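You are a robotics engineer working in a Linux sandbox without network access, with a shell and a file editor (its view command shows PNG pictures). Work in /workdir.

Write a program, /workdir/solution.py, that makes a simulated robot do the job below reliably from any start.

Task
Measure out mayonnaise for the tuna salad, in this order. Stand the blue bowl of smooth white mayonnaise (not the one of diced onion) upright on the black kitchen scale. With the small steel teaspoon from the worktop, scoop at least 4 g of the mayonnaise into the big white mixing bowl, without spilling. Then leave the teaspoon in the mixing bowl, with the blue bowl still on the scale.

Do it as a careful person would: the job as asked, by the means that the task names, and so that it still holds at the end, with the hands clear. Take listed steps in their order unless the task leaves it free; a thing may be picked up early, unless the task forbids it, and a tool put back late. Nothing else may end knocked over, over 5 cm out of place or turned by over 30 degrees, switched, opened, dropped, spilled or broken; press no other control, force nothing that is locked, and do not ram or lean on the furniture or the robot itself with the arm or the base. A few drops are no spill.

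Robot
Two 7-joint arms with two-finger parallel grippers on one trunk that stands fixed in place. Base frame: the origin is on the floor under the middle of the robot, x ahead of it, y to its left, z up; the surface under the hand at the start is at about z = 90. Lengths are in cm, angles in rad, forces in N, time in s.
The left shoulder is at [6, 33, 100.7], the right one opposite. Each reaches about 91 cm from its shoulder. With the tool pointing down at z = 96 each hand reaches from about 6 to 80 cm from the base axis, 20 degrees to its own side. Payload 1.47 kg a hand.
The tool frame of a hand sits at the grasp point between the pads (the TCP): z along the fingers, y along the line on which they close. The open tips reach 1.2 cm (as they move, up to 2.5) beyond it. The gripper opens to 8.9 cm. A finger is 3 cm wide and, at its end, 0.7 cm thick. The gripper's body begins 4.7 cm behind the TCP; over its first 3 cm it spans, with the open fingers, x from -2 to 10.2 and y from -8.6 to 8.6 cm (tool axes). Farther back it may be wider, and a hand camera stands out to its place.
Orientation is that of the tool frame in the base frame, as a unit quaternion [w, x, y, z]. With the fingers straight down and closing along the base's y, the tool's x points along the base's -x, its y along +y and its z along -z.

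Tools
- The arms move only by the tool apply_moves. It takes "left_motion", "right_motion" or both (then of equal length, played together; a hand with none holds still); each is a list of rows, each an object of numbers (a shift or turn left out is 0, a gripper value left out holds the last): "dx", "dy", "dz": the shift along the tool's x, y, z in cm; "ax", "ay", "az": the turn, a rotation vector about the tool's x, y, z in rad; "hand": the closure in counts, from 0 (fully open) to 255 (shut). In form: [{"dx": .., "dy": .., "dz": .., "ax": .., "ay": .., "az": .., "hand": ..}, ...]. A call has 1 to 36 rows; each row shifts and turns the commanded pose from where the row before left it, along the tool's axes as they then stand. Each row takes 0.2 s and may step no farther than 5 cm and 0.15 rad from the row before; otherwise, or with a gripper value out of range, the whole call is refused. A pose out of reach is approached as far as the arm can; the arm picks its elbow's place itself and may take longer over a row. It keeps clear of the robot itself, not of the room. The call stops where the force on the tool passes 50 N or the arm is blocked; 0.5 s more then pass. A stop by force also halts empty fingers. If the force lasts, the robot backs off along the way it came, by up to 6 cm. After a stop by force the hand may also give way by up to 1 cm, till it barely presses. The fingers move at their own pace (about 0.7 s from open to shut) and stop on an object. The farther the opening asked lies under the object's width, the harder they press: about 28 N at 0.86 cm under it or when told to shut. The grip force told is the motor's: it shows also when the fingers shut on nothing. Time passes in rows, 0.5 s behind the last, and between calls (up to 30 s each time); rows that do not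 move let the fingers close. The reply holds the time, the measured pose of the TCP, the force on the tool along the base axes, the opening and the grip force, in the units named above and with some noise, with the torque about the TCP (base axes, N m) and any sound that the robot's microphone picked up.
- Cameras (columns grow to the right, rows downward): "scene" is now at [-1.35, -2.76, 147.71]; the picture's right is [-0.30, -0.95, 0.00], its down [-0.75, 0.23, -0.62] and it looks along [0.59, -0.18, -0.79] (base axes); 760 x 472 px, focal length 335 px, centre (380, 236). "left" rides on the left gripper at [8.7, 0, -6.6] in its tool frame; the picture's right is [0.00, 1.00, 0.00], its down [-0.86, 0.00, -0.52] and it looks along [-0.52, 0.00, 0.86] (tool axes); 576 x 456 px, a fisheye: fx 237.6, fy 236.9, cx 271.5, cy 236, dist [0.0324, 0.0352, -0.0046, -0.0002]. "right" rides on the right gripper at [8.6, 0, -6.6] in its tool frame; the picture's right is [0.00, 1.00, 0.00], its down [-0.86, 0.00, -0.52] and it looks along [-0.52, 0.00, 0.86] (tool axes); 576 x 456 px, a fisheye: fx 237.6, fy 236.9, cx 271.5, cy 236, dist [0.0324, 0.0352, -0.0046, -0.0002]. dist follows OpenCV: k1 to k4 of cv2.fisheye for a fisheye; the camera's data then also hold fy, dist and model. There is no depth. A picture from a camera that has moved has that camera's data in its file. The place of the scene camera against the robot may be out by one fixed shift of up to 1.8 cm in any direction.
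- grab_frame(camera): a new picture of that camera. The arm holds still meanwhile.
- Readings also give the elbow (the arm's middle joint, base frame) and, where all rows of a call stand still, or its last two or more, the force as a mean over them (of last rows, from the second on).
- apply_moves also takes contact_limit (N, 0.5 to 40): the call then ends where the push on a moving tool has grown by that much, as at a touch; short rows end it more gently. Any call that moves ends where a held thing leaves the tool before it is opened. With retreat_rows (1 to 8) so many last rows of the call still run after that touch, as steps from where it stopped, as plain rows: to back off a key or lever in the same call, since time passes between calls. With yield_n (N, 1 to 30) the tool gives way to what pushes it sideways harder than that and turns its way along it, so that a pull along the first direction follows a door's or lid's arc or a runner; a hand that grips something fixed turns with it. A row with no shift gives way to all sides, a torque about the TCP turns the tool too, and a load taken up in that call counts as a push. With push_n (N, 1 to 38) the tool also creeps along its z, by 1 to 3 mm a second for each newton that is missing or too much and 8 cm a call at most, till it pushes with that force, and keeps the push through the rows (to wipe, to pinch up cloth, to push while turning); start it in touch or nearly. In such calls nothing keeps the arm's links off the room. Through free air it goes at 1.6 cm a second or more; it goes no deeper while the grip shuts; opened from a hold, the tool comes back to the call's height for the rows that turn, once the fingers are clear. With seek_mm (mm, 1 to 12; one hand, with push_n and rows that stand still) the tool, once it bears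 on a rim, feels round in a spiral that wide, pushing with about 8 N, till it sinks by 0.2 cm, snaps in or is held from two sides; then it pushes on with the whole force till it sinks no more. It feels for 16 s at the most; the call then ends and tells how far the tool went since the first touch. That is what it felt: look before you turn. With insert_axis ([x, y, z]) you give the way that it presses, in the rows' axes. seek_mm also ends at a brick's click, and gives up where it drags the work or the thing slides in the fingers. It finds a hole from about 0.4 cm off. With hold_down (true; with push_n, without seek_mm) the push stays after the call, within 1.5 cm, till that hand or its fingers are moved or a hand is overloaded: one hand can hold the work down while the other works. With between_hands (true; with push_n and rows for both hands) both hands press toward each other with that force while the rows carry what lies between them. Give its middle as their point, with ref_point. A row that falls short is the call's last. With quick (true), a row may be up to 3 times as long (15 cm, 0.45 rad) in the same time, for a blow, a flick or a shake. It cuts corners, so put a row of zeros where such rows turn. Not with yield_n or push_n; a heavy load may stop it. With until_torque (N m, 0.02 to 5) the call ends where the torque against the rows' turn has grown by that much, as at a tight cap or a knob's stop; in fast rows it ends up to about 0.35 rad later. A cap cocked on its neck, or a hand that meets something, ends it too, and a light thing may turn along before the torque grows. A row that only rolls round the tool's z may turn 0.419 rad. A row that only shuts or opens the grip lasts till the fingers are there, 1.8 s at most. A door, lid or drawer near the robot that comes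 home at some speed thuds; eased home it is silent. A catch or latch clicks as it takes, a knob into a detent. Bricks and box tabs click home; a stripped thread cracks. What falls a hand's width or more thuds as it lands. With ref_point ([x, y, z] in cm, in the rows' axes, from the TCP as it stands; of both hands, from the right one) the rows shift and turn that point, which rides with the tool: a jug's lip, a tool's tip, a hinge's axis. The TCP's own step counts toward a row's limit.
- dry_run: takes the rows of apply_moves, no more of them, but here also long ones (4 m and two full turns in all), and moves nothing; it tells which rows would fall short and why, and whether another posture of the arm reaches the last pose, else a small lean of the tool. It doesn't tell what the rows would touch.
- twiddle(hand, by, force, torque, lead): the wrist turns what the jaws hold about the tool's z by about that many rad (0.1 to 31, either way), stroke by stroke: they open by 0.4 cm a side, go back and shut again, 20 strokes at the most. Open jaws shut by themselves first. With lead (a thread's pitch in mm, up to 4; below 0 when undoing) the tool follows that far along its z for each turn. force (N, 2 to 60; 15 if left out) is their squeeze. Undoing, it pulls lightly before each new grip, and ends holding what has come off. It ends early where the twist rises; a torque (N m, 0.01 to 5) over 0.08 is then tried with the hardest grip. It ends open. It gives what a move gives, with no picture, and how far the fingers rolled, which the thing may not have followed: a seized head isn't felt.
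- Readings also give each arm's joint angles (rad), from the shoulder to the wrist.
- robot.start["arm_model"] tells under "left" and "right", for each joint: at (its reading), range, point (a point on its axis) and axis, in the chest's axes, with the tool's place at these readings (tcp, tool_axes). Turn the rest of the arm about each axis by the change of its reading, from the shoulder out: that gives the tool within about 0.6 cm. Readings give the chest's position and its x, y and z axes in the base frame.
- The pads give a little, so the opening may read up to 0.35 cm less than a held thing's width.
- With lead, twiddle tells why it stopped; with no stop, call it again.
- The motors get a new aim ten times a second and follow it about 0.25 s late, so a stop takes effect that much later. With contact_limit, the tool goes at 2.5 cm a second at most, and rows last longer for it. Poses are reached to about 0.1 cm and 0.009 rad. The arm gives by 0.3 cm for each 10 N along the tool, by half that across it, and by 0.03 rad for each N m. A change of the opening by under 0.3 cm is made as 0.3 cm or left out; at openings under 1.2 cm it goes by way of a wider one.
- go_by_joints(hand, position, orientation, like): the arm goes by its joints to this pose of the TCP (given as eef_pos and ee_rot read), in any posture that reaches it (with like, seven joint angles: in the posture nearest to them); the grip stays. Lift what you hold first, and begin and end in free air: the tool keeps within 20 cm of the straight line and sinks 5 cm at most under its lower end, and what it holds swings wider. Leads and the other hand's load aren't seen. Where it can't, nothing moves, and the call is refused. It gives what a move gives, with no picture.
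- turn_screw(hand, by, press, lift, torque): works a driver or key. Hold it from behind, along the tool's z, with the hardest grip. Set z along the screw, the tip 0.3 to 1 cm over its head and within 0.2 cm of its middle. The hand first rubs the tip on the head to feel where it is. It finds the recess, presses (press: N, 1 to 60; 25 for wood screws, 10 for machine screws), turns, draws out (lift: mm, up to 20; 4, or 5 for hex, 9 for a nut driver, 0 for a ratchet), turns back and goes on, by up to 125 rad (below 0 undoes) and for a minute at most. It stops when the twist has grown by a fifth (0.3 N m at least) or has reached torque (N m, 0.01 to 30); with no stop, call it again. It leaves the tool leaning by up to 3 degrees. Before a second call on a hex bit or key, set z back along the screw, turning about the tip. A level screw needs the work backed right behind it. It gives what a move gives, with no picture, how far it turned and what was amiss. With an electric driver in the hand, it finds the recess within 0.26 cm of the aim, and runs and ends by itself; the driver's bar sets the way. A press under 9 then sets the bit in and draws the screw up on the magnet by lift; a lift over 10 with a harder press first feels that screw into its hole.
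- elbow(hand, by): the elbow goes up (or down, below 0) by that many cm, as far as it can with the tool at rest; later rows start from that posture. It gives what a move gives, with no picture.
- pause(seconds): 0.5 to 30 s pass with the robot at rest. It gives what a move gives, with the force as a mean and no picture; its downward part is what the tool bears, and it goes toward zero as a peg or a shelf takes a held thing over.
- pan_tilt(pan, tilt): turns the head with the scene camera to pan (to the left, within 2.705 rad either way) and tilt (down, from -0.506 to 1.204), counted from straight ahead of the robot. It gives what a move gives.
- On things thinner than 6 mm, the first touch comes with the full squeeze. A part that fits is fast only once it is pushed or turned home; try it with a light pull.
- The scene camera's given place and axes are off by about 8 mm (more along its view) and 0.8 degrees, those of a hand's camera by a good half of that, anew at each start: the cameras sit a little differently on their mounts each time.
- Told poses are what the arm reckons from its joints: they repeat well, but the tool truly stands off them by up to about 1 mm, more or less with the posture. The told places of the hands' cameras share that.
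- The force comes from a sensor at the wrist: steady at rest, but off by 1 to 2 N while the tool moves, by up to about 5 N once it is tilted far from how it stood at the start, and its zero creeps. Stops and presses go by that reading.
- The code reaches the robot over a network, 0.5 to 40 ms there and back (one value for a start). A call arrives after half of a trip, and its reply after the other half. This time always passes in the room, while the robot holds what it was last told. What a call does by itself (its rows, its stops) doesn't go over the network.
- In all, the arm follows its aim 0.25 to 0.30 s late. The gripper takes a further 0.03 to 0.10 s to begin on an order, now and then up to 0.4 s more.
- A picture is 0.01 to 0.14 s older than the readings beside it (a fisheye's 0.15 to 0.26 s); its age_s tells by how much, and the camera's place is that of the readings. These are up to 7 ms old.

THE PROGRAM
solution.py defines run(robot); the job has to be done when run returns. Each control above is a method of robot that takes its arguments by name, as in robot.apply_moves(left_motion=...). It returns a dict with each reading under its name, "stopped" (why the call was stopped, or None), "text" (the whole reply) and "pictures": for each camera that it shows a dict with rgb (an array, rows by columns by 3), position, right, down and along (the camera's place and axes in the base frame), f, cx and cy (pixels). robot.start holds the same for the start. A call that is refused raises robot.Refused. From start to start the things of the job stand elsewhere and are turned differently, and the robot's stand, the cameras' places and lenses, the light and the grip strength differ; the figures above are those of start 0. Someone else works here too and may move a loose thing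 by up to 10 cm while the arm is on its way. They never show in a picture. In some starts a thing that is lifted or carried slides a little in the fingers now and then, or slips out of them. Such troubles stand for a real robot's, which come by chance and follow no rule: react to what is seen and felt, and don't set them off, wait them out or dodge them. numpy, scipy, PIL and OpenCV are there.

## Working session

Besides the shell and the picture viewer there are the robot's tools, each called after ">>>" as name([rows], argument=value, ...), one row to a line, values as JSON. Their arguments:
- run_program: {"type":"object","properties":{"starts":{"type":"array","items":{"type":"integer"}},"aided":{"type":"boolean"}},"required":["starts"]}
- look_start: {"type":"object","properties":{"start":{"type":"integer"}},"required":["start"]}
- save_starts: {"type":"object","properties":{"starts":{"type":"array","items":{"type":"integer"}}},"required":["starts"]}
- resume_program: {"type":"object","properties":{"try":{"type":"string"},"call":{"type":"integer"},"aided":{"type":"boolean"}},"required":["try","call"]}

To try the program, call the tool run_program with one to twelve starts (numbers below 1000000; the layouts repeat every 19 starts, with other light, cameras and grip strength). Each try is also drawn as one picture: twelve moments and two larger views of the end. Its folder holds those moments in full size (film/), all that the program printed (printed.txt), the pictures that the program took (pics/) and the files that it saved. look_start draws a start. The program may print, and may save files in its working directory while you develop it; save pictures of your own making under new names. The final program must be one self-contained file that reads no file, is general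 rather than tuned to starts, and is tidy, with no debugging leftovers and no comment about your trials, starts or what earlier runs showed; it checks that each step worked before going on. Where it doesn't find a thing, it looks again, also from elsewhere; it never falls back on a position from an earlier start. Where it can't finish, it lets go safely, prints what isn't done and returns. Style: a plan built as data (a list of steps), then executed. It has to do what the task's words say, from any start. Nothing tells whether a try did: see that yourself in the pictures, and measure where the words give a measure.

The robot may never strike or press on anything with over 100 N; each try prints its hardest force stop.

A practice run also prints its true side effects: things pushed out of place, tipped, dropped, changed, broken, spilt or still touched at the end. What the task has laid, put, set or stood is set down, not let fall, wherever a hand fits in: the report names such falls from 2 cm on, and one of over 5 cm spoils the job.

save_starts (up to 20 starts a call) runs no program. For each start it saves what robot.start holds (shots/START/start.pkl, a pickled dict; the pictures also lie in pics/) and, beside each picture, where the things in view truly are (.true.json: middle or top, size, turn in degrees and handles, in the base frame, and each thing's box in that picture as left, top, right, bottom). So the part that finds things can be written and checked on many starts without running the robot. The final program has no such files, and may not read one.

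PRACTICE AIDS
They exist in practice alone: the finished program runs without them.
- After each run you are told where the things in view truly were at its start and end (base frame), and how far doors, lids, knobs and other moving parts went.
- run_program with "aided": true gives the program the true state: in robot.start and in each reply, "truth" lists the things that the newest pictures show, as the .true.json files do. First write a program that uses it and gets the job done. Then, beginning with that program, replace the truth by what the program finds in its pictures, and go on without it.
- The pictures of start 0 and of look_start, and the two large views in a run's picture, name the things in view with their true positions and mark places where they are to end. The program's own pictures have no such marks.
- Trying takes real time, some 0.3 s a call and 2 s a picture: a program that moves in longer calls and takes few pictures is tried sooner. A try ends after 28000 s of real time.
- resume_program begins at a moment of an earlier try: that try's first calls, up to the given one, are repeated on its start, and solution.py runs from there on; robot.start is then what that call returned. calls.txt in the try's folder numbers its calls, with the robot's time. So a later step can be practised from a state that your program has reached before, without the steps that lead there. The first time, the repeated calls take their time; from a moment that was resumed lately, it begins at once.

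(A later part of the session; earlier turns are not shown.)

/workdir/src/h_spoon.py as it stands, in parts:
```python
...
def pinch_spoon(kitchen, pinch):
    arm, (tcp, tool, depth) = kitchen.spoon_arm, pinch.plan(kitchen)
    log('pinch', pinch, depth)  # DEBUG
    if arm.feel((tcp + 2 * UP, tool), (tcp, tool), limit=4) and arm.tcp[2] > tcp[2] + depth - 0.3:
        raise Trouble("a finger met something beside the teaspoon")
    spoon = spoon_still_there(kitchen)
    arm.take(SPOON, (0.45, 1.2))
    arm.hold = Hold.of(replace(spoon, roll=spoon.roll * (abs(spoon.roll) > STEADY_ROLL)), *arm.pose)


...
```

>>> run_program(starts=[18,15,17,8,19,20,22,23], aided=true)

```text
start 18: the program ran to its end; ended at 272 s after 234 calls; force stops 0; side effects: none; picture: runs/031_start18/film.png
truly, at the start (base frame, cm): mayonnaise bowl middle [69.4, -3.5, 92.3], turned -90.0 degrees; kitchen scale pan top [45.8, 6.0, 91.8], turned -90.0 degrees; teaspoon middle [36.8, 25.0, 90.7], turned -138.0 degrees; mixing bowl middle [46.0, -18.0, 95.0], turned -90.0 degrees; kitchen scale tare button middle [35.4, 0.5, 91.9], slid to -0.0 (shut 0.0, open 0.2); kitchen scale middle [44.0, 6.0, 90.9], turned -90.0 degrees
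truly, at the end (base frame, cm): mayonnaise bowl middle [45.5, 6.2, 94.1], turned -89.0 degrees; kitchen scale pan top [45.8, 6.0, 91.8], turned -90.0 degrees; teaspoon middle [36.8, 25.0, 90.7], turned -138.0 degrees; mixing bowl middle [39.4, -20.1, 95.0], turned -90.0 degrees
truly, parts that move: kitchen scale tare button slides from 0 (shut) to 2 (open) mm: -0 at the start, -0 to -0 on the way, -0 at the end
While trying to pick up the teaspoon: the fingers cannot get at the teaspoon.
While trying to pick up the teaspoon: the fingers cannot get at the teaspoon.
While trying to pick up the teaspoon: the fingers cannot get at the teaspoon.
While trying to pick up the teaspoon: the fingers cannot get at the teaspoon.
While trying to pick up the teaspoon: the fingers cannot get at the teaspoon.
While trying to pick up the teaspoon: the fingers cannot get at the teaspoon.
While trying to pick up the teaspoon: the fingers cannot get at the teaspoon.
While trying to pick up the teaspoon: the fingers cannot get at the teaspoon.
While trying to pick up the teaspoon: the fingers cannot get at the teaspoon.
While trying to pick up the teaspoon: the fingers cannot get at the teaspoon.
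While trying to pick up the teaspoon: the fingers cannot get at the teaspoon.
While trying to pick up the teaspoon: the fingers cannot get at the teaspoon.
While trying to pick up the teaspoon: the fingers cannot get at the teaspoon.
While trying to pick up the teaspoon: the fingers cannot get at the teaspoon.
While trying to pick up the teaspoon: the fingers cannot get at the teaspoon.
While trying to pick up the teaspoon: the fingers cannot get at the teaspoon.
Not done: pick up the teaspoon; scoop at least 4 g of mayonnaise into the mixing bowl; leave the teaspoon in the mixing bowl; have the blue bowl still on the scale.

start 15: the program ran to its end; ended at 368 s after 236 calls; force stops 0; side effects: none; picture: runs/031_start15/film.png
truly, at the start (base frame, cm): mayonnaise bowl middle [64.4, 1.5, 92.3], turned -90.0 degrees; kitchen scale pan top [40.8, 11.0, 91.8], turned -90.0 degrees; teaspoon middle [32.5, 33.2, 90.7], turned 3.0 degrees; mixing bowl middle [41.0, -13.0, 95.0], turned -90.0 degrees; kitchen scale tare button middle [30.4, 5.5, 91.9], slid to -0.0 (shut 0.0, open 0.2); steel cup middle [60.9, -10.9, 91.6], turned -90.0 degrees; kitchen scale middle [39.0, 11.0, 90.9], turned -90.0 degrees; anchovy fillet middle [56.5, 6.0, 91.2], turned -91.0 degrees; anchovy fillet middle [58.6, 5.2, 90.9], turned -93.0 degrees; anchovy fillet middle [58.4, 5.6, 91.4], turned -90.0 degrees; anchovy fillet middle [57.9, 5.9, 91.2], turned -93.0 degrees; mint bowl middle [66.3, -6.3, 92.0], turned -90.0 degrees; anchovy dish middle [57.9, 6.5, 91.1], turned -90.0 degrees; anchovy fillet middle [57.4, 7.6, 91.4], turned -90.0 degrees; anchovy fillet middle [58.3, 6.8, 91.3], turned -88.0 degrees; anchovy fillet middle [58.4, 7.8, 91.1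], turned -90.0 degrees
truly, at the end (base frame, cm): mayonnaise bowl middle [40.2, 11.1, 94.1], turned -89.0 degrees; kitchen scale pan top [40.8, 11.0, 91.8], turned -90.0 degrees; teaspoon middle [39.6, -11.9, 93.1], turned -53.0 degrees; mixing bowl middle [41.0, -13.0, 95.0], turned -90.0 degrees
truly, parts that move: kitchen scale tare button slides from 0 (shut) to 2 (open) mm: -0 at the start, -0 to -0 on the way, -0 at the end
While trying to scoop at least 4 g of mayonnaise into the mixing bowl: the teaspoon slipped out of the fingers.
While trying to leave the teaspoon in the mixing bowl: the teaspoon has to be picked up again.
Done: 9 g by the scale, covering 14 square cm of the mixing bowl.

start 17: the program ran to its end; ended at 171 s after 112 calls; force stops 0; side effects: none; picture: runs/031_start17/film.png
truly, at the start (base frame, cm): mayonnaise bowl middle [79.4, -13.5, 92.3], turned -90.0 degrees; kitchen scale pan top [55.8, -4.0, 91.8], turned -90.0 degrees; teaspoon middle [52.1, 20.7, 90.7], turned -66.0 degrees; mixing bowl middle [49.1, -35.4, 95.0], turned -95.0 degrees; kitchen scale tare button middle [45.4, -9.5, 91.9], slid to -0.0 (shut 0.0, open 0.2); kitchen scale middle [54.0, -4.0, 90.9], turned -90.0 degrees
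truly, at the end (base frame, cm): mayonnaise bowl middle [55.1, -3.8, 94.1], turned -88.0 degrees; kitchen scale pan top [55.8, -4.0, 91.8], turned -90.0 degrees; teaspoon middle [47.8, -33.9, 93.2], turned -59.0 degrees; mixing bowl middle [49.1, -35.4, 95.0], turned -95.0 degrees
truly, parts that move: kitchen scale tare button slides from 0 (shut) to 2 (open) mm: -0 at the start, -0 to -0 on the way, -0 at the end
Done: 9 g by the scale, covering 9 square cm of the mixing bowl.

start 8: the program ran to its end; ended at 203 s after 139 calls; force stops 0; side effects: none; picture: runs/031_start8/film.png
truly, at the start (base frame, cm): mayonnaise bowl middle [69.4, 1.5, 92.3], turned -90.0 degrees; kitchen scale pan top [45.8, 11.0, 91.8], turned -90.0 degrees; teaspoon middle [41.8, 28.8, 90.7], turned 115.0 degrees; mixing bowl middle [46.0, -13.0, 95.0], turned -90.0 degrees; kitchen scale tare button middle [35.4, 5.5, 91.9], slid to -0.0 (shut 0.0, open 0.2); kitchen scale middle [44.0, 11.0, 90.9], turned -90.0 degrees; steel cup middle [65.9, -10.9, 91.6], turned -90.0 degrees; anchovy fillet middle [61.5, 5.9, 91.2], turned -91.0 degrees; gherkin piece middle [62.9, 14.1, 92.9], turned -108.0 degrees; anchovy fillet middle [63.6, 5.2, 90.9], turned -93.0 degrees; anchovy fillet middle [62.9, 5.9, 91.2], turned -93.0 degrees; anchovy fillet middle [63.4, 5.6, 91.4], turned -90.0 degrees; anchovy dish middle [62.9, 6.5, 91.1], turned -90.0 degrees; anchovy fillet middle [62.4, 7.6, 91.4], turned -90.0 degrees; anchovy fillet middle [63.3, 6.8, 91.3], turned -88.0 degrees; gherkin piece middle [64.7, 16.2, 93.0], turned 23.0 degrees
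truly, at the end (base frame, cm): mayonnaise bowl middle [45.6, 11.3, 94.1], turned -91.0 degrees; kitchen scale pan top [45.8, 11.0, 91.8], turned -90.0 degrees; teaspoon middle [51.6, -17.5, 93.2], turned -49.0 degrees; mixing bowl middle [53.2, -18.7, 95.0], turned -89.0 degrees
truly, parts that move: kitchen scale tare button slides from 0 (shut) to 2 (open) mm: -0 at the start, -0 to -0 on the way, -0 at the end
Done: 8 g by the scale, covering 8 square cm of the mixing bowl.

start 19: the program ran to its end; ended at 198 s after 134 calls; force stops 0; side effects: none; picture: runs/031_start19/film.png
truly, at the start (base frame, cm): mayonnaise bowl middle [69.4, -8.5, 92.3], turned -90.0 degrees; kitchen scale pan top [45.8, 1.0, 91.8], turned -90.0 degrees; teaspoon middle [51.2, 20.6, 90.7], turned 62.0 degrees; mixing bowl middle [46.0, -23.0, 95.0], turned -90.0 degrees; kitchen scale tare button middle [35.4, -4.5, 91.9], slid to -0.0 (shut 0.0, open 0.2); kitchen scale middle [44.0, 1.0, 90.9], turned -90.0 degrees
truly, at the end (base frame, cm): mayonnaise bowl middle [45.3, 0.6, 94.1], turned -90.0 degrees; kitchen scale pan top [45.8, 1.0, 91.8], turned -90.0 degrees; teaspoon middle [44.3, -21.7, 93.2], turned -56.0 degrees; mixing bowl middle [46.0, -23.0, 95.0], turned -90.0 degrees
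truly, parts that move: kitchen scale tare button slides from 0 (shut) to 2 (open) mm: -0 at the start, -0 to -0 on the way, -0 at the end
While trying to pick up the teaspoon: the teaspoon slipped out of the fingers.
Done: 8 g by the scale, covering 8 square cm of the mixing bowl.

start 20: the program ran to its end; ended at 166 s after 112 calls; force stops 0; side effects: none; picture: runs/031_start20/film.png
truly, at the start (base frame, cm): mayonnaise bowl middle [69.4, 1.5, 92.3], turned -90.0 degrees; kitchen scale pan top [45.8, 11.0, 91.8], turned -90.0 degrees; teaspoon middle [39.2, 29.9, 90.7], turned -65.0 degrees; mixing bowl middle [39.1, -15.8, 95.0], turned 95.0 degrees; kitchen scale tare button middle [35.4, 5.5, 91.9], slid to -0.0 (shut 0.0, open 0.2); kitchen scale middle [44.0, 11.0, 90.9], turned -90.0 degrees; gherkin piece middle [62.9, 14.1, 92.9], turned -108.0 degrees; gherkin piece middle [64.7, 16.2, 93.0], turned 23.0 degrees; gherkin bowl middle [63.5, 14.3, 92.0], turned -90.0 degrees; gherkin piece middle [64.5, 13.1, 92.6], turned -119.0 degrees; gherkin piece middle [65.4, 13.1, 93.2], turned -114.0 degrees; anchovy fillet middle [62.4, 7.6, 91.4], turned -90.0 degrees; anchovy fillet middle [61.5, 5.9, 91.2], turned -91.0 degrees
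truly, at the end (base frame, cm): mayonnaise bowl middle [45.4, 11.1, 94.1], turned -90.0 degrees; kitchen scale pan top [45.8, 11.0, 91.8], turned -90.0 degrees; teaspoon middle [37.5, -14.4, 93.2], turned -55.0 degrees; mixing bowl middle [39.1, -15.8, 95.0], turned 95.0 degrees
truly, parts that move: kitchen scale tare button slides from 0 (shut) to 2 (open) mm: -0 at the start, -0 to -0 on the way, -0 at the end
Done: 9 g by the scale, covering 10 square cm of the mixing bowl.

start 22: the program ran to its end; ended at 399 s after 285 calls; force stops 0; side effects: none; picture: runs/031_start22/film.png
truly, at the start (base frame, cm): mayonnaise bowl middle [74.4, -3.5, 92.3], turned -90.0 degrees; kitchen scale pan top [50.8, 6.0, 91.8], turned -90.0 degrees; teaspoon middle [53.0, 23.7, 90.7], turned 49.0 degrees; mixing bowl middle [51.0, -18.0, 95.0], turned -90.0 degrees; kitchen scale tare button middle [40.4, 0.5, 91.9], slid to -0.0 (shut 0.0, open 0.2); kitchen scale middle [49.0, 6.0, 90.9], turned -90.0 degrees
truly, at the end (base frame, cm): mayonnaise bowl middle [50.6, 6.2, 94.1], turned -90.0 degrees; kitchen scale pan top [50.8, 6.0, 91.8], turned -90.0 degrees; teaspoon middle [49.4, -16.7, 93.2], turned -50.0 degrees; mixing bowl middle [51.0, -18.0, 95.0], turned -90.0 degrees
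truly, parts that move: kitchen scale tare button slides from 0 (shut) to 2 (open) mm: -0 at the start, -0 to -0 on the way, -0 at the end
While trying to scoop at least 4 g of mayonnaise into the mixing bowl: the teaspoon slipped out of the fingers.
While trying to scoop at least 4 g of mayonnaise into the mixing bowl: the teaspoon has to be picked up again.
While trying to pick up the teaspoon: the teaspoon slipped out of the fingers.
While trying to pick up the teaspoon: the teaspoon is no longer where it was.
Done: 8 g by the scale, covering 9 square cm of the mixing bowl.

start 23: the program ran to its end; ended at 235 s after 153 calls; force stops 0; side effects: none; picture: runs/031_start23/film.png
truly, at the start (base frame, cm): mayonnaise bowl middle [74.4, -3.5, 92.3], turned -90.0 degrees; kitchen scale pan top [50.8, 6.0, 91.8], turned -90.0 degrees; teaspoon middle [55.4, 23.8, 90.7], turned -138.0 degrees; mixing bowl middle [45.1, -25.9, 95.0], turned -1.0 degrees; kitchen scale tare button middle [40.4, 0.5, 91.9], slid to -0.0 (shut 0.0, open 0.2); kitchen scale middle [49.0, 6.0, 90.9], turned -90.0 degrees
truly, at the end (base frame, cm): mayonnaise bowl middle [50.7, 6.3, 94.1], turned -90.0 degrees; kitchen scale pan top [50.8, 6.0, 91.8], turned -90.0 degrees; teaspoon middle [44.3, -24.8, 92.9], turned -61.0 degrees; mixing bowl middle [45.1, -25.9, 95.0], turned -1.0 degrees
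truly, parts that move: kitchen scale tare button slides from 0 (shut) to 2 (open) mm: -0 at the start, -0 to -0 on the way, -0 at the end
Done: 9 g by the scale, covering 8 square cm of the mixing bowl.
```

```bash
cd /workdir; dev/sum.sh 031 | sed 's/nger met something beside the teaspoon/MET/g'
```

```text
start15 touch w212 sp.48/.15 TURN rf.62r-2 rf.54r-5 sp.57/.01 rf.60r7 rf.61r20 h48 h48 w212 h48 wNone h48 wNone h47 w206 h49 S6 h49 D6.5 h47 w206 h49 wNone D5.72 !teaspoon slipped out of the fingers! BURIED.54 !teaspoon has to be picked up again! w233 BURIED.54 rf.60r0 rf.65r0 h44 h41 w203 h43 wNone h41 w208 h42 h46 S6 h45 D9.91 h41 w208 h43 wNone h43 w203 h44 S6 h43 D14.14 h43 h42 sp.49/.07 wNone
start17 touch w212 sp.51/.20 rf.66r0 rf.64r-2 h44 h44 w212 h44 w212 h45 w203 h45 S6 h48 D8.81 h48 h50 sp.40/.23 wNone
start18 touch w212 sp.34/.07 !fingers cannot get at the teaspoon! sp.41/.08 !fingers cannot get at the teaspoon! sp.34/.09 !fingers cannot get at the teaspoon! sp.37/.08 !fingers cannot get at the teaspoon! sp.42/.09 !fingers cannot get at the teaspoon! spX.21/.06 sp.31/.16 !fingers cannot get at the teaspoon! sp.46/.08 !fingers cannot get at the teaspoon! sp.41/.14 !fingers cannot get at the teaspoon! sp.44/.13 !fingers cannot get at the teaspoon! sp.30/.09 !fingers cannot get at the teaspoon! sp.43/.06 !fingers cannot get at the teaspoon! sp.42/.09 !fingers cannot get at the teaspoon! sp.47/.09 !fingers cannot get at the teaspoon! sp.46/.09 !fingers cannot get at the teaspoon! sp.47/.09 !fingers cannot get at the teaspoon! sp.43/.11 !fingers cannot get at the teaspoon!
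start19 touch w212 sp.50/.08 rf.64r-2 rf.60r-5 !teaspoon slipped out of the fingers! sp.57/.07 rf.65r0 rf.67r2 h44 h44 w212 h42 w212 h42 w204 h44 S6 h44 D7.73 h44 h44 sp.31/.05 wNone
start20 touch w212 sp.46/.12 rf.66r2 rf.59r0 h44 h44 w212 h42 wNone h43 w203 h44 S6 h44 D10.14 h44 h44 sp.35/.08 wNone
start22 touch w212 sp.54/.03 rf.63r-2 rf.59r-2 h44 D0.0 !teaspoon slipped out of the fingers! !teaspoon has to be picked up again! w212 sp.51/.02 TURN rf.60r-12 rf.70r-10 !teaspoon slipped out of the fingers! sp.51/.10 TURN rf.11rNone !teaspoon is no longer where it was! sp.55/.04 sp.56/.05 rf.66r-15 TURN rf.62r-12 rf.68r-10 sp.63/.09 rf.71r-5 rf.67r-2 h45 h45 w212 h52 wNone h51 w204 h55 S6 h57 D9.2 h57 h57 spX.22/.07 no-teaspoon no-teaspoon no-teaspoon spX.08/.08 spX.06/.03 spX.24/.15 spX.04/.04 sp.51/.03 sp.45/.10 wNone
start23 no-teaspoon no-teaspoon no-teaspoon sp.48/.05 no-blue touch w212 sp.60/.01 TURN rf.62r-2 rf.68r-2 sp.57/.03 rf.68r-5 rf.64r-2 h45 h44 w212 h42 wNone h45 w203 h45 S6 h46 D7.51 h45 h45 sp.37/.13 wNone
start8 touch w212 sp.43/.07 TURN rf.54r2 rf.68r0 sp.55/.01 rf.61r0 rf.58r2 h45 h44 w212 h44 wNone h44 w204 h43 S6 h44 D8.12 h44 h45 sp.36/.21 wNone
```

```bash
cd /workdir && ls runs | tail -20 && wc -l src/*.py
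```

```text
026_start8
027_start8
028_start10
028_start12
028_start13
028_start14
028_start15
028_start16
028_start18
028_start9
029_start9
030_start18
031_start15
031_start17
031_start18
031_start19
031_start20
031_start22
031_start23
031_start8
  115 src/a_head.py
  131 src/b_view.py
  333 src/c_find.py
   67 src/d_read.py
  247 src/e_arm.py
  165 src/f_kitchen.py
  138 src/g_bowl.py
  183 src/h_spoon.py
  149 src/i_scoop.py
   64 src/z_plan.py
 1592 total
```

```bash
cd /workdir && cat src/h_spoon.py && cut -c1-260 runs/031_start18/log.txt | head -80
```

```text
# ---------------------------------------------------------------------------- picking up the teaspoon

SPOON_LEAN, SPOON_OPENING = 45.0, 2.0
STEADY_ROLL = 9.0  # a handle that is pinched more aslant than this rolls over between the pads


class Surroundings:
    """A plan of the worktop round the spoon: how far each place is from other things and from the edge."""

    def __init__(self, kitchen, views):
        self.cell, spoon = 0.5, kitchen.things[SPOON]
        self.grid = plan_grid(at_height(spoon.place, WORKTOP), 60.0, self.cell)
        seen = np.array([view.sample(view.seen, self.grid) > 0.9 for view in views])
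        bare = (seen & np.array([view.sample(view.foreign(), self.grid) < 0.65 for view in views])).any(axis=0)
        for point in spoon.points(handle_point(np.arange(-7.0, 7.0))):
            bare |= apart(self.grid, point) < 2.2
        bare = ndimage.binary_opening(ndimage.binary_closing(bare), iterations=2) & (kitchen.surface(self.grid, 0) == WORKTOP)
        worktop = np.zeros(bare.shape, np.uint8)
        if bare.any():
            cv2.fillConvexPoly(worktop, cv2.convexHull(cv2.findNonZero(bare.astype(np.uint8))), 1)
        strange = (worktop > 0) & seen.any(axis=0) & ~bare & (kitchen.surface(self.grid, 3.0) == WORKTOP)
        self.from_strange = ndimage.distance_transform_edt(~ndimage.binary_opening(strange, iterations=4)) * self.cell
        self.from_anything = ndimage.distance_transform_edt(bare) * self.cell

    def room_at(self, points):
        """The distance from points to the nearest thing other than the scale and the two bowls."""
        cells = (points - self.grid[0, 0])[..., :2] / self.cell
        return ndimage.map_coordinates(self.from_strange, cells.T, order=1, mode="nearest")

    def free_spot(self, near, shoulder):
        """The nearest place in easy reach where the spoon can be turned right round, or None."""
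        awkward = np.maximum(np.abs(apart(self.grid, shoulder) - 52) - 7, 0)
        best = peak(np.minimum(self.from_anything, 11.5) - 0.1 * apart(self.grid, near) - 0.5 * awkward)
        return self.grid[best] if self.from_anything[best] > 7 and awkward[best] < 6 else None


@dataclass
class Pinch:
    """A way to take the handle: where along it, with what lean, and whether the camera faces away from the head."""
    along: float
    lean: float
    flip: float = 0.0

    def plan(self, kitchen):
        """The tool's pose with the pads as far down beside the handle as the ground allows, and how far that is."""
        spoon = kitchen.things[SPOON]
        roll = np.radians(spoon.roll) if abs(spoon.roll) > STEADY_ROLL else 0.0
        rolled = Rotation.from_rotvec(roll * spoon.axes[0]).as_matrix()
        tool = rolled @ aim(spoon.heading + self.flip, self.lean)
        tcp = spoon.points(handle_point(self.along)) - tool @ (-PAD_HALF * np.clip(self.lean / 20, -1, 1), 0, SHUT_TIP)
        fingers = tcp + np.vstack(finger_parts(0.8) + finger_parts(SPOON_OPENING)) @ tool.T
        depth = min(1.1, (fingers[:, 2] - kitchen.surface(fingers, 0.4)).min() - 0.08)
        return tcp - depth * rolled @ UP, tool, depth

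    def possible(self, kitchen, surroundings):
        arm, (tcp, tool, depth) = kitchen.spoon_arm, self.plan(kitchen)
        hand, body = (tcp + points(SPOON_OPENING) @ tool.T for points in (hand_points, body_points))
        return (depth > 0.45 and (body[:, 2] > kitchen.surface(body, 0.8)).all()
                and ((hand[:, 2] > WORKTOP + 8) | (surroundings.room_at(hand) > 1.5)).all()
                and arm.reaches(tcp, tool) and arm.reaches(tcp + 3.5 * UP, tool))


def spoon_still_there(kitchen):
    spoon = refit_spoon(kitchen.spoon_arm.look(), kitchen.things[SPOON], kitchen.buried(kitchen.things[SPOON]))
    log('refit', spoon, spoon and spoon.roll, dbg())  # DEBUG
    if not spoon:
        raise Trouble("the teaspoon is no longer where it was")
    kitchen.things[SPOON] = spoon
    return spoon


def hover_over_spoon(kitchen, pinch):
    tcp, tool, _ = pinch.plan(kitchen)
    kitchen.spoon_arm.grip(SPOON_OPENING)
    kitchen.spoon_arm.travel(tcp + 3.5 * UP, tool)
    return spoon_still_there(kitchen)


def pinch_spoon(kitchen, pinch):
    arm, (tcp, tool, depth) = kitchen.spoon_arm, pinch.plan(kitchen)
    log('pinch', pinch, depth)  # DEBUG
    if arm.feel((tcp + 2 * UP, tool), (tcp, tool), limit=4) and arm.tcp[2] > tcp[2] + depth - 0.3:
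        raise Trouble("a finger met something beside the teaspoon")
    spoon = spoon_still_there(kitchen)
    arm.take(SPOON, (0.45, 1.2))
    arm.hold = Hold.of(replace(spoon, roll=spoon.roll * (abs(spoon.roll) > STEADY_ROLL)), *arm.pose)


def clear_height(kitchen, tcp, tool):
    """The least height for this pose at which the hand and the spoon in it stay well above everything."""
    arm = kitchen.spoon_arm
    body = np.vstack([hand_points(arm.opening), arm.hold.in_tool(SPOON_OUTLINE[0] - 0.8 * UP)]) @ tool.T
    return (kitchen.surface(tcp + body, 1.5) + 1.2 - body[:, 2]).max()


def carry_spoon(kitchen, head_place, heading):
    """Takes the spoon, level, to a place, no higher than is needed to clear what stands in between."""
    arm = kitchen.spoon_arm
    (start, start_tool), (goal, goal_tool) = arm.pose, arm.hold.pose(head_place, heading)
    twist = Rotation.from_matrix(start_tool.T @ goal_tool).as_rotvec()
    height = max(clear_height(kitchen, start + share * (goal - start), start_tool @ Rotation.from_rotvec(share * twist).as_matrix())
                 for share in np.linspace(0, 1, 25))
    arm.move((at_height(start, max(height, start[2])), start_tool), (at_height(goal, max(height, goal[2])), goal_tool),
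             (goal, goal_tool), speed=10.0)


def lay_spoon_down(arm, height):
    arm.feel((at_height(arm.tcp, height), arm.tool), limit=2.5, speed=1.5)
    arm.release(SPOON_OPENING)
    arm.move((arm.tcp - 4 * arm.tool[:, 2], arm.tool), speed=5.0)


def lay_spoon_below(kitchen):
    """Lays the spoon on whatever is under it."""
    arm = kitchen.spoon_arm
    underside = arm.hold.lying(*arm.pose).points([(-6.9, 0, -0.8), (0, 0, 0.2), (HEAD_OFFSET, 0, -0.8), (6.9, 0, 0)])
    lay_spoon_down(arm, arm.tcp[2] - (underside[:, 2] - kitchen.surface(underside, 0)).min())


def room_to_turn(kitchen, views):
    """The spoon's surroundings and a free spot in them; looks ahead of the arm as well if these views show none."""
    arm = kitchen.spoon_arm
    for aside in (None, -8, 10):
        if aside is not None:
            views = views + arm.look_from_both_sides(arm.shoulder + (48, aside, 0))
        surroundings = Surroundings(kitchen, views)
        spot = surroundings.free_spot(kitchen.things[SPOON].place, arm.shoulder)
        if spot is not None:
            return surroundings, spot + 2.2 * UP
    raise Trouble("there is no room to turn the teaspoon")


def steep_pinch(kitchen, surroundings):
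    """A way to take the spoon from above, as near to its middle as can be."""
    arm, spoon = kitchen.spoon_arm, kitchen.things[SPOON]
    flips = (0, 180) if abs(wrap(spoon.heading - arm.outward(spoon.place))) < 135 else (180, 0)
    for along, lean, flip in product((-1.5, -3.0, 0.0, -4.5), (0, 10, -10, 20, -20, 35), flips):
        pinch = Pinch(along, lean + (-spoon.pitch if flip else spoon.pitch), flip)
        if pinch.possible(kitchen, surroundings):
            return pinch
    raise Trouble("the fingers cannot get at the teaspoon")


def turn_spoon(kitchen, surroundings, spot):
    """Lays the spoon flat under the free spot, with its handle toward the arm."""
    arm, spoon, pinch = kitchen.spoon_arm, kitchen.things[SPOON], steep_pinch(kitchen, surroundings)
    outward = arm.outward(spot)
    wrist = [wrap(heading + pinch.flip - outward) for heading in (spoon.heading, outward - (45 if pinch.flip else 25))]
    turning = [(Thing(spot, heading).points(SPOON_HEAD), heading) for heading in outward - pinch.flip + np.linspace(*wrist, 6)]
    log('turn spoon', pinch, spot, wrist)  # DEBUG
    hover_over_spoon(kitchen, pinch)
    pinch_spoon(kitchen, pinch)
    try:
        carry_spoon(kitchen, *turning[0])
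        arm.move(*[arm.hold.pose(*place) for place in turning], speed=8.0)
    finally:
        if arm.held:
            lay_spoon_below(kitchen)


def pick_up_spoon(kitchen):
    """Takes the end of the handle, the fingers slanting along it; turns the spoon first if it lies badly for that."""
    arm = kitchen.choose_spoon_arm()
    spoon, views = kitchen.locate_spoon()
    pinch = Pinch(-4.0, min(SPOON_LEAN + spoon.pitch, FLATTEST_LEAN - 3))
    if (abs(wrap(spoon.heading - arm.outward(spoon.place))) < 100 and spoon.pitch < 16
            and pinch.possible(kitchen, Surroundings(kitchen, views))
            and abs(hover_over_spoon(kitchen, pinch).roll) < STEADY_ROLL):
        pinch_spoon(kitchen, pinch)
        kitchen.spoon_in_use = True
        arm.move((arm.tcp + 3 * UP, arm.tool), speed=4.0)
        if kitchen.buried(spoon):
            carry_spoon(kitchen, kitchen.things[BLUE_BOWL].place + 2.5 * UP, spoon.heading)
    else:
        turn_spoon(kitchen, *room_to_turn(kitchen, views))


def spoon_in_hand(kitchen):
    if kitchen.spoon_arm.held:
        kitchen.spoon_arm.look()
    return kitchen.spoon_arm.held == SPOON


3.2 left go_by_joints [27.97, 47.97, 120.02] F [-0.1, -0.1, 0.0] w 8.89 q [-0.69, -0.8, 0.01, 2.09, 0.09, 1.61, -0.32] el [-7.0, 22.0, 125.0]  
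4.2 left pause [27.98, 48.01, 119.98] F [-0.1, -0.1, 0.1] w 8.89 q [-0.69, -0.8, 0.01, 2.09, 0.09, 1.61, -0.32] el [-7.0, 22.0, 125.0]  
calib left [-0.19, 0.17, 0.15] 2.06
7.3 right go_by_joints [24.98, -50.0, 119.98] F [0.1, 0.7, -0.2] w 8.89 q [-0.81, -0.83, -0.02, 2.09, 0.1, 1.64, -0.46] el [-7.0, -20.0, 124.0]  
8.4 right pause [24.97, -49.97, 120.0] F [-0.1, 0.4, 0.0] w 8.89 q [-0.81, -0.83, -0.02, 2.09, 0.1, 1.64, -0.46] el [-6.0, -20.0, 124.0]  
calib right [0.3, -0.06, -0.46] 3.88
9.6 right pan_tilt [24.97, -49.97, 120.0] F [0.0, 0.2, 0.1] w 8.89 q [-0.81, -0.83, -0.02, 2.09, 0.1, 1.64, -0.46] el [-6.0, -20.0, 124.0]  
spot scale <[44.5, 6.65, 91.8] h-1.9 p0> score=0.834 edge=1.339
spot mixing bowl <[46.85, -17.8, 100.0] h0.0 p0> score=0.692 second=0.427 edge=1.812
spot blue bowl <[69.23, -3.02, 94.7] h0.0 p0> score=0.141 grain=0.002 bright=248.330 blue=0.145 second=0.000 edge=0.020
spot teaspoon <[37.25, 26.25, 90.8] h-138.0 p0> score=0.427 second=0.064
18.8 right apply_moves [40.9, 2.78, 105.44] F [-0.2, 0.1, -0.4] w 8.89 q [-0.47, -0.76, 1.04, 2.29, 1.05, 0.85, -0.72] el [-8.0, -21.0, 124.0]  
19.8 right pause [40.93, 2.74, 105.47] F [-0.1, 0.1, -0.3] w 8.89 q [-0.47, -0.76, 1.04, 2.29, 1.05, 0.85, -0.72] el [-8.0, -21.0, 124.0]  
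  [v001_right]
spot scale <[44.0, 6.2, 91.8] h0.8 p0> score=0.593 edge=1.242
spot blue bowl None 
22.2 right apply_moves [64.53, -5.26, 105.67] F [-0.1, 0.4, -0.4] w 8.89 q [-1.54, -0.59, 1.73, 1.77, 0.92, 0.77, -0.57] el [11.0, -16.0, 125.0]  
23.3 right pause [64.5, -5.24, 105.63] F [-0.2, 0.3, -0.2] w 8.89 q [-1.54, -0.59, 1.73, 1.77, 0.92, 0.77, -0.57] el [11.0, -16.0, 125.0]  
  [v002_right]
spot blue bowl <[69.33, -3.38, 94.7] h0.0 p0> score=0.159 grain=0.005 bright=248.633 blue=0.166 second=0.001 edge=0.147
24.8 right apply_moves [57.17, 0.12, 105.61] F [0.0, 0.4, -0.4] w 8.89 q [-1.19, -0.54, 1.55, 1.93, 0.9, 0.73, -0.59] el [5.0, -17.0, 126.0]  
25.8 right pause [57.21, 0.09, 105.62] F [-0.2, 0.1, -0.1] w 8.89 q [-1.19, -0.54, 1.55, 1.93, 0.9, 0.73, -0.59] el [5.0, -17.0, 126.0]  
  [v003_right]
27.7 right apply_moves [64.23, -14.96, 105.61] F [-0.2, 0.4, 0.0] w 8.89 q [-1.47, -0.52, 1.56, 1.92, 0.89, 0.73, -0.58] el [10.0, -18.0, 126.0]  
28.7 right pause [64.21, -14.93, 105.59] F [-0.2, 0.2, -0.1] w 8.89 q [-1.46, -0.52, 1.56, 1.92, 0.89, 0.73, -0.58] el [10.0, -18.0, 126.0]  
  [v004_right]
32.9 right apply_moves [41.81, -19.5, 111.57] F [-0.2, 0.3, -0.1] w 8.89 q [-0.62, -1.05, 0.6, 2.45, 0.87, 1.14, -0.66] el [-11.0, -17.0, 119.0]  
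33.9 right pause [41.83, -19.49, 111.57] F [-0.1, 0.3, 0.0] w 8.89 q [-0.62, -1.05, 0.6, 2.45, 0.87, 1.15, -0.66] el [-11.0, -17.0, 119.0]  
  [v005_right]
spot mixing bowl <[45.9, -17.9, 100.0] h0.0 p0> score=0.628 second=0.119 edge=2.414
   dish [-23.43, -14.52, 10.0] 10.9 0.0
   dish [9.75, 2.4, 5.4] 6.05 0.8600000143051147
   dish [10.8, -9.75, 5.4] 6.05 0.8399999737739563
   dish [2.1, -7.8, 3.8] 3.65 0.8299999833106995
   dish [-6.15, 12.75, 3.8] 3.5 0.8199999928474426
   dish [9.15, 14.1, 5.8] 6.05 0.7799999713897705
   dish [-6.6, 4.95, 1.8] 4.1 0.7599999904632568
   dish [-0.15, 13.2, 6.2] 3.35 0.7400000095367432
   dish [-3.45, -12.45, 2.6] 3.65 0.6600000262260437
   dish [0.6, 8.7, 4.2] 4.25 0.5600000023841858
   dish [-0.15, 16.95, 5.0] 4.1 0.4699999988079071
   dish [18.0, -15.0, 7.0] 3.05 0.4000000059604645
   dish [21.0, -17.7, 4.6] 3.2 0.3700000047683716
   dish [-5.55, 9.6, 7.0] 2.9 0.36000001430511475
   dish [-17.25, 14.7, 1.8] 3.5 0.33000001311302185
heading 47.08 0.45
36.8 right apply_moves [68.61, -4.13, 99.09] F [-0.1, -0.1, -0.2] w 8.89 q [-2.01, -0.65, 2.13, 1.54, 1.03, 0.93, -1.0] el [19.0, -17.0, 122.0]  
37.8 right pause [68.58, -4.13, 99.04] F [-0.1, 0.2, -0.1] w 8.89 q [-2.01, -0.65, 2.13, 1.54, 1.03, 0.93, -1.0] el [19.0, -17.0, 122.0]  
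  [v006_right]
spot blue bowl <[69.48, -3.32, 94.7] h0.0 p0> score=0.169 grain=0.006 bright=249.303 blue=0.173 second=0.000 edge=0.131
40.7 right apply_moves [69.49, -3.28, 94.41] F [0.0, 0.2, -0.2] w 8.89 q [-2.05, -0.73, 2.19, 1.54, 1.11, 0.87, -1.05] el [20.0, -16.0, 121.0]  
41.8 right pause [69.48, -3.28, 94.43] F [0.0, 0.1, -0.2] w 8.89 q [-2.05, -0.73, 2.19, 1.54, 1.11, 0.87, -1.05] el [20.0, -16.0, 121.0]  
  [v007_right]
spot blue bowl <[69.68, -3.53, 94.7] h0.0 p0> score=0.156 grain=0.015 bright=206.073 blue=0.193 second=0.004 edge=0.105
42.8 right apply_moves [69.48, -3.33, 94.47] F [-0.3, -0.3, 0.8] w 8.22 q [-2.05, -0.74, 2.19, 1.53, 1.11, 0.88, -1.04] el [20.0, -16.0, 120.0]  
44.4 right apply_moves [69.04, -3.77, 96.98] F [-0.2, 0.4, -2.3] w 8.22 q [-2.04, -0.68, 2.17, 1.54, 1.05, 0.9, -1.02] el [19.0, -16.0, 122.0]  
way [[-0.4, -0.4, 2.5], [-4.3, -2.5, 2.5], [-8.3, -4.5, 2.5], [-13.5, 0.2, 2.5], [-18.7, 5.0, 2.5], [-23.9, 9.7, 2.5]]
50.1 right apply_moves [45.58, 6.39, 96.9] F [-0.1, 0.1, -2.3] w 8.22 q [-0.85, -0.34, 1.59, 2.2, 0.73, 0.5, -0.56] el [4.0, -22.0, 128.0]  
51.1 right pause [45.58, 6.4, 96.89] F [-0.2, 0.1, -2.2] w 8.22 q [-0.85, -0.34, 1.59, 2.2, 0.73, 0.5, -0.56] el [4.0, -22.0, 128.0]  
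  [v008_right]
spot scale <[43.8, 6.0, 91.8] h0.4 p0> score=0.531 edge=1.529
53.0 right apply_moves [45.59, 6.36, 96.33] F [-0.3, 0.0, -2.2] w 8.22 q [-0.88, -0.33, 1.62, 2.2, 0.74, 0.48, -0.57] el [4.0, -22.0, 128.0] stopped in row 6 (right hand): the force on the tool changed by as much as was asked; the commanded pose now lies on th
54.0 right apply_moves [45.59, 6.37, 96.33] F [-0.2, 0.1, 0.0] w 8.89 q [-0.88, -0.33, 1.62, 2.2, 0.74, 0.48, -0.57] el [4.0, -22.0, 128.0]  
55.6 right apply_moves [43.92, 4.6, 101.66] F [-0.1, -0.1, -0.3] w 8.89 q [-0.54, -0.42, 1.22, 2.21, 0.74, 0.65, -0.56] el [-0.0, -23.0, 128.0]  
56.6 right apply_moves [43.93, 4.57, 105.03] F [-0.2, 0.0, -0.3] w 8.89 q [-0.51, -0.45, 1.14, 2.14, 0.71, 0.76, -0.54] el [-1.0, -24.0, 128.0]  
57.8 right apply_moves [40.08, 2.13, 105.51] F [-0.2, -0.2, -0.5] w 8.89 q [-0.26, -0.63, 0.92, 2.34, 0.87, 0.72, -0.62] el [-7.0, -25.0, 126.0]  
58.8 right pause [40.08, 2.14, 105.53] F [-0.1, 0.2, -0.3] w 8.89 q [-0.26, -0.63, 0.92, 2.34, 0.87, 0.72, -0.62] el [-7.0, -25.0, 126.0]  
  [v009_right]
spot scale <[44.0, 6.2, 91.8] h0.4 p0> score=0.599 edge=1.259
spot blue bowl <[45.37, 6.34, 96.5] h0.0 p0> score=0.182 grain=0.005 bright=207.806 blue=0.228 second=0.000 edge=0.110
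spot scale <[44.0, 6.2, 91.8] h0.4 p0> score=0.592 edge=1.259
weight 212 best3=0.975 gap3=0.275
60.5 right apply_moves [40.05, 2.12, 113.04] F [-0.4, 0.2, -0.5] w 8.89 q [-0.29, -0.66, 0.83, 2.17, 0.77, 0.93, -0.55] el [-8.0, -25.0, 126.0]  
62.4 right go_by_joints [24.93, -50.01, 119.99] F [0.1, 0.5, 0.2] w 8.89 q [-0.81, -0.83, -0.02, 2.09, 0.1, 1.64, -0.45] el [-6.0, -20.0, 124.0]  
63.2 left apply_moves [27.98, 48.01, 120.0] F [-0.2, -0.3, -0.4] w 8.89 q [-0.69, -0.8, 0.01, 2.09, 0.09, 1.61, -0.32] el [-7.0, 22.0, 125.0]  
65.4 left apply_moves [32.01, 27.47, 105.52] F [-0.2, -0.3, 0.0] w 8.89 q [-0.29, -1.43, 0.28, 2.85, 0.54, 1.15, -0.46] el [-21.0, 23.0, 110.0]  
66.4 left pause [32.02, 27.48, 105.56] F [-0.1, -0.1, -0.2] w 8.89 q [-0.29, -1.42, 0.28, 2.85, 0.54, 1.15, -0.46] el [-21.0, 23.0, 110.0]  
  [v010_left]
67.9 left apply_moves [29.73, 35.37, 105.58] F [-0.2, -0.1, -0.2] w 8.89 q [-0.49, -1.54, 0.18, 2.89, 0.4, 1.22, -0.36] el [-19.0, 18.0, 107.0]  
69.0 left pause [29.74, 35.35, 105.58] F [-0.2, -0.3, -0.2] w 8.89 q [-0.49, -1.54, 0.18, 2.89, 0.4, 1.22, -0.36] el [-19.0, 18.0, 107.0]  
```

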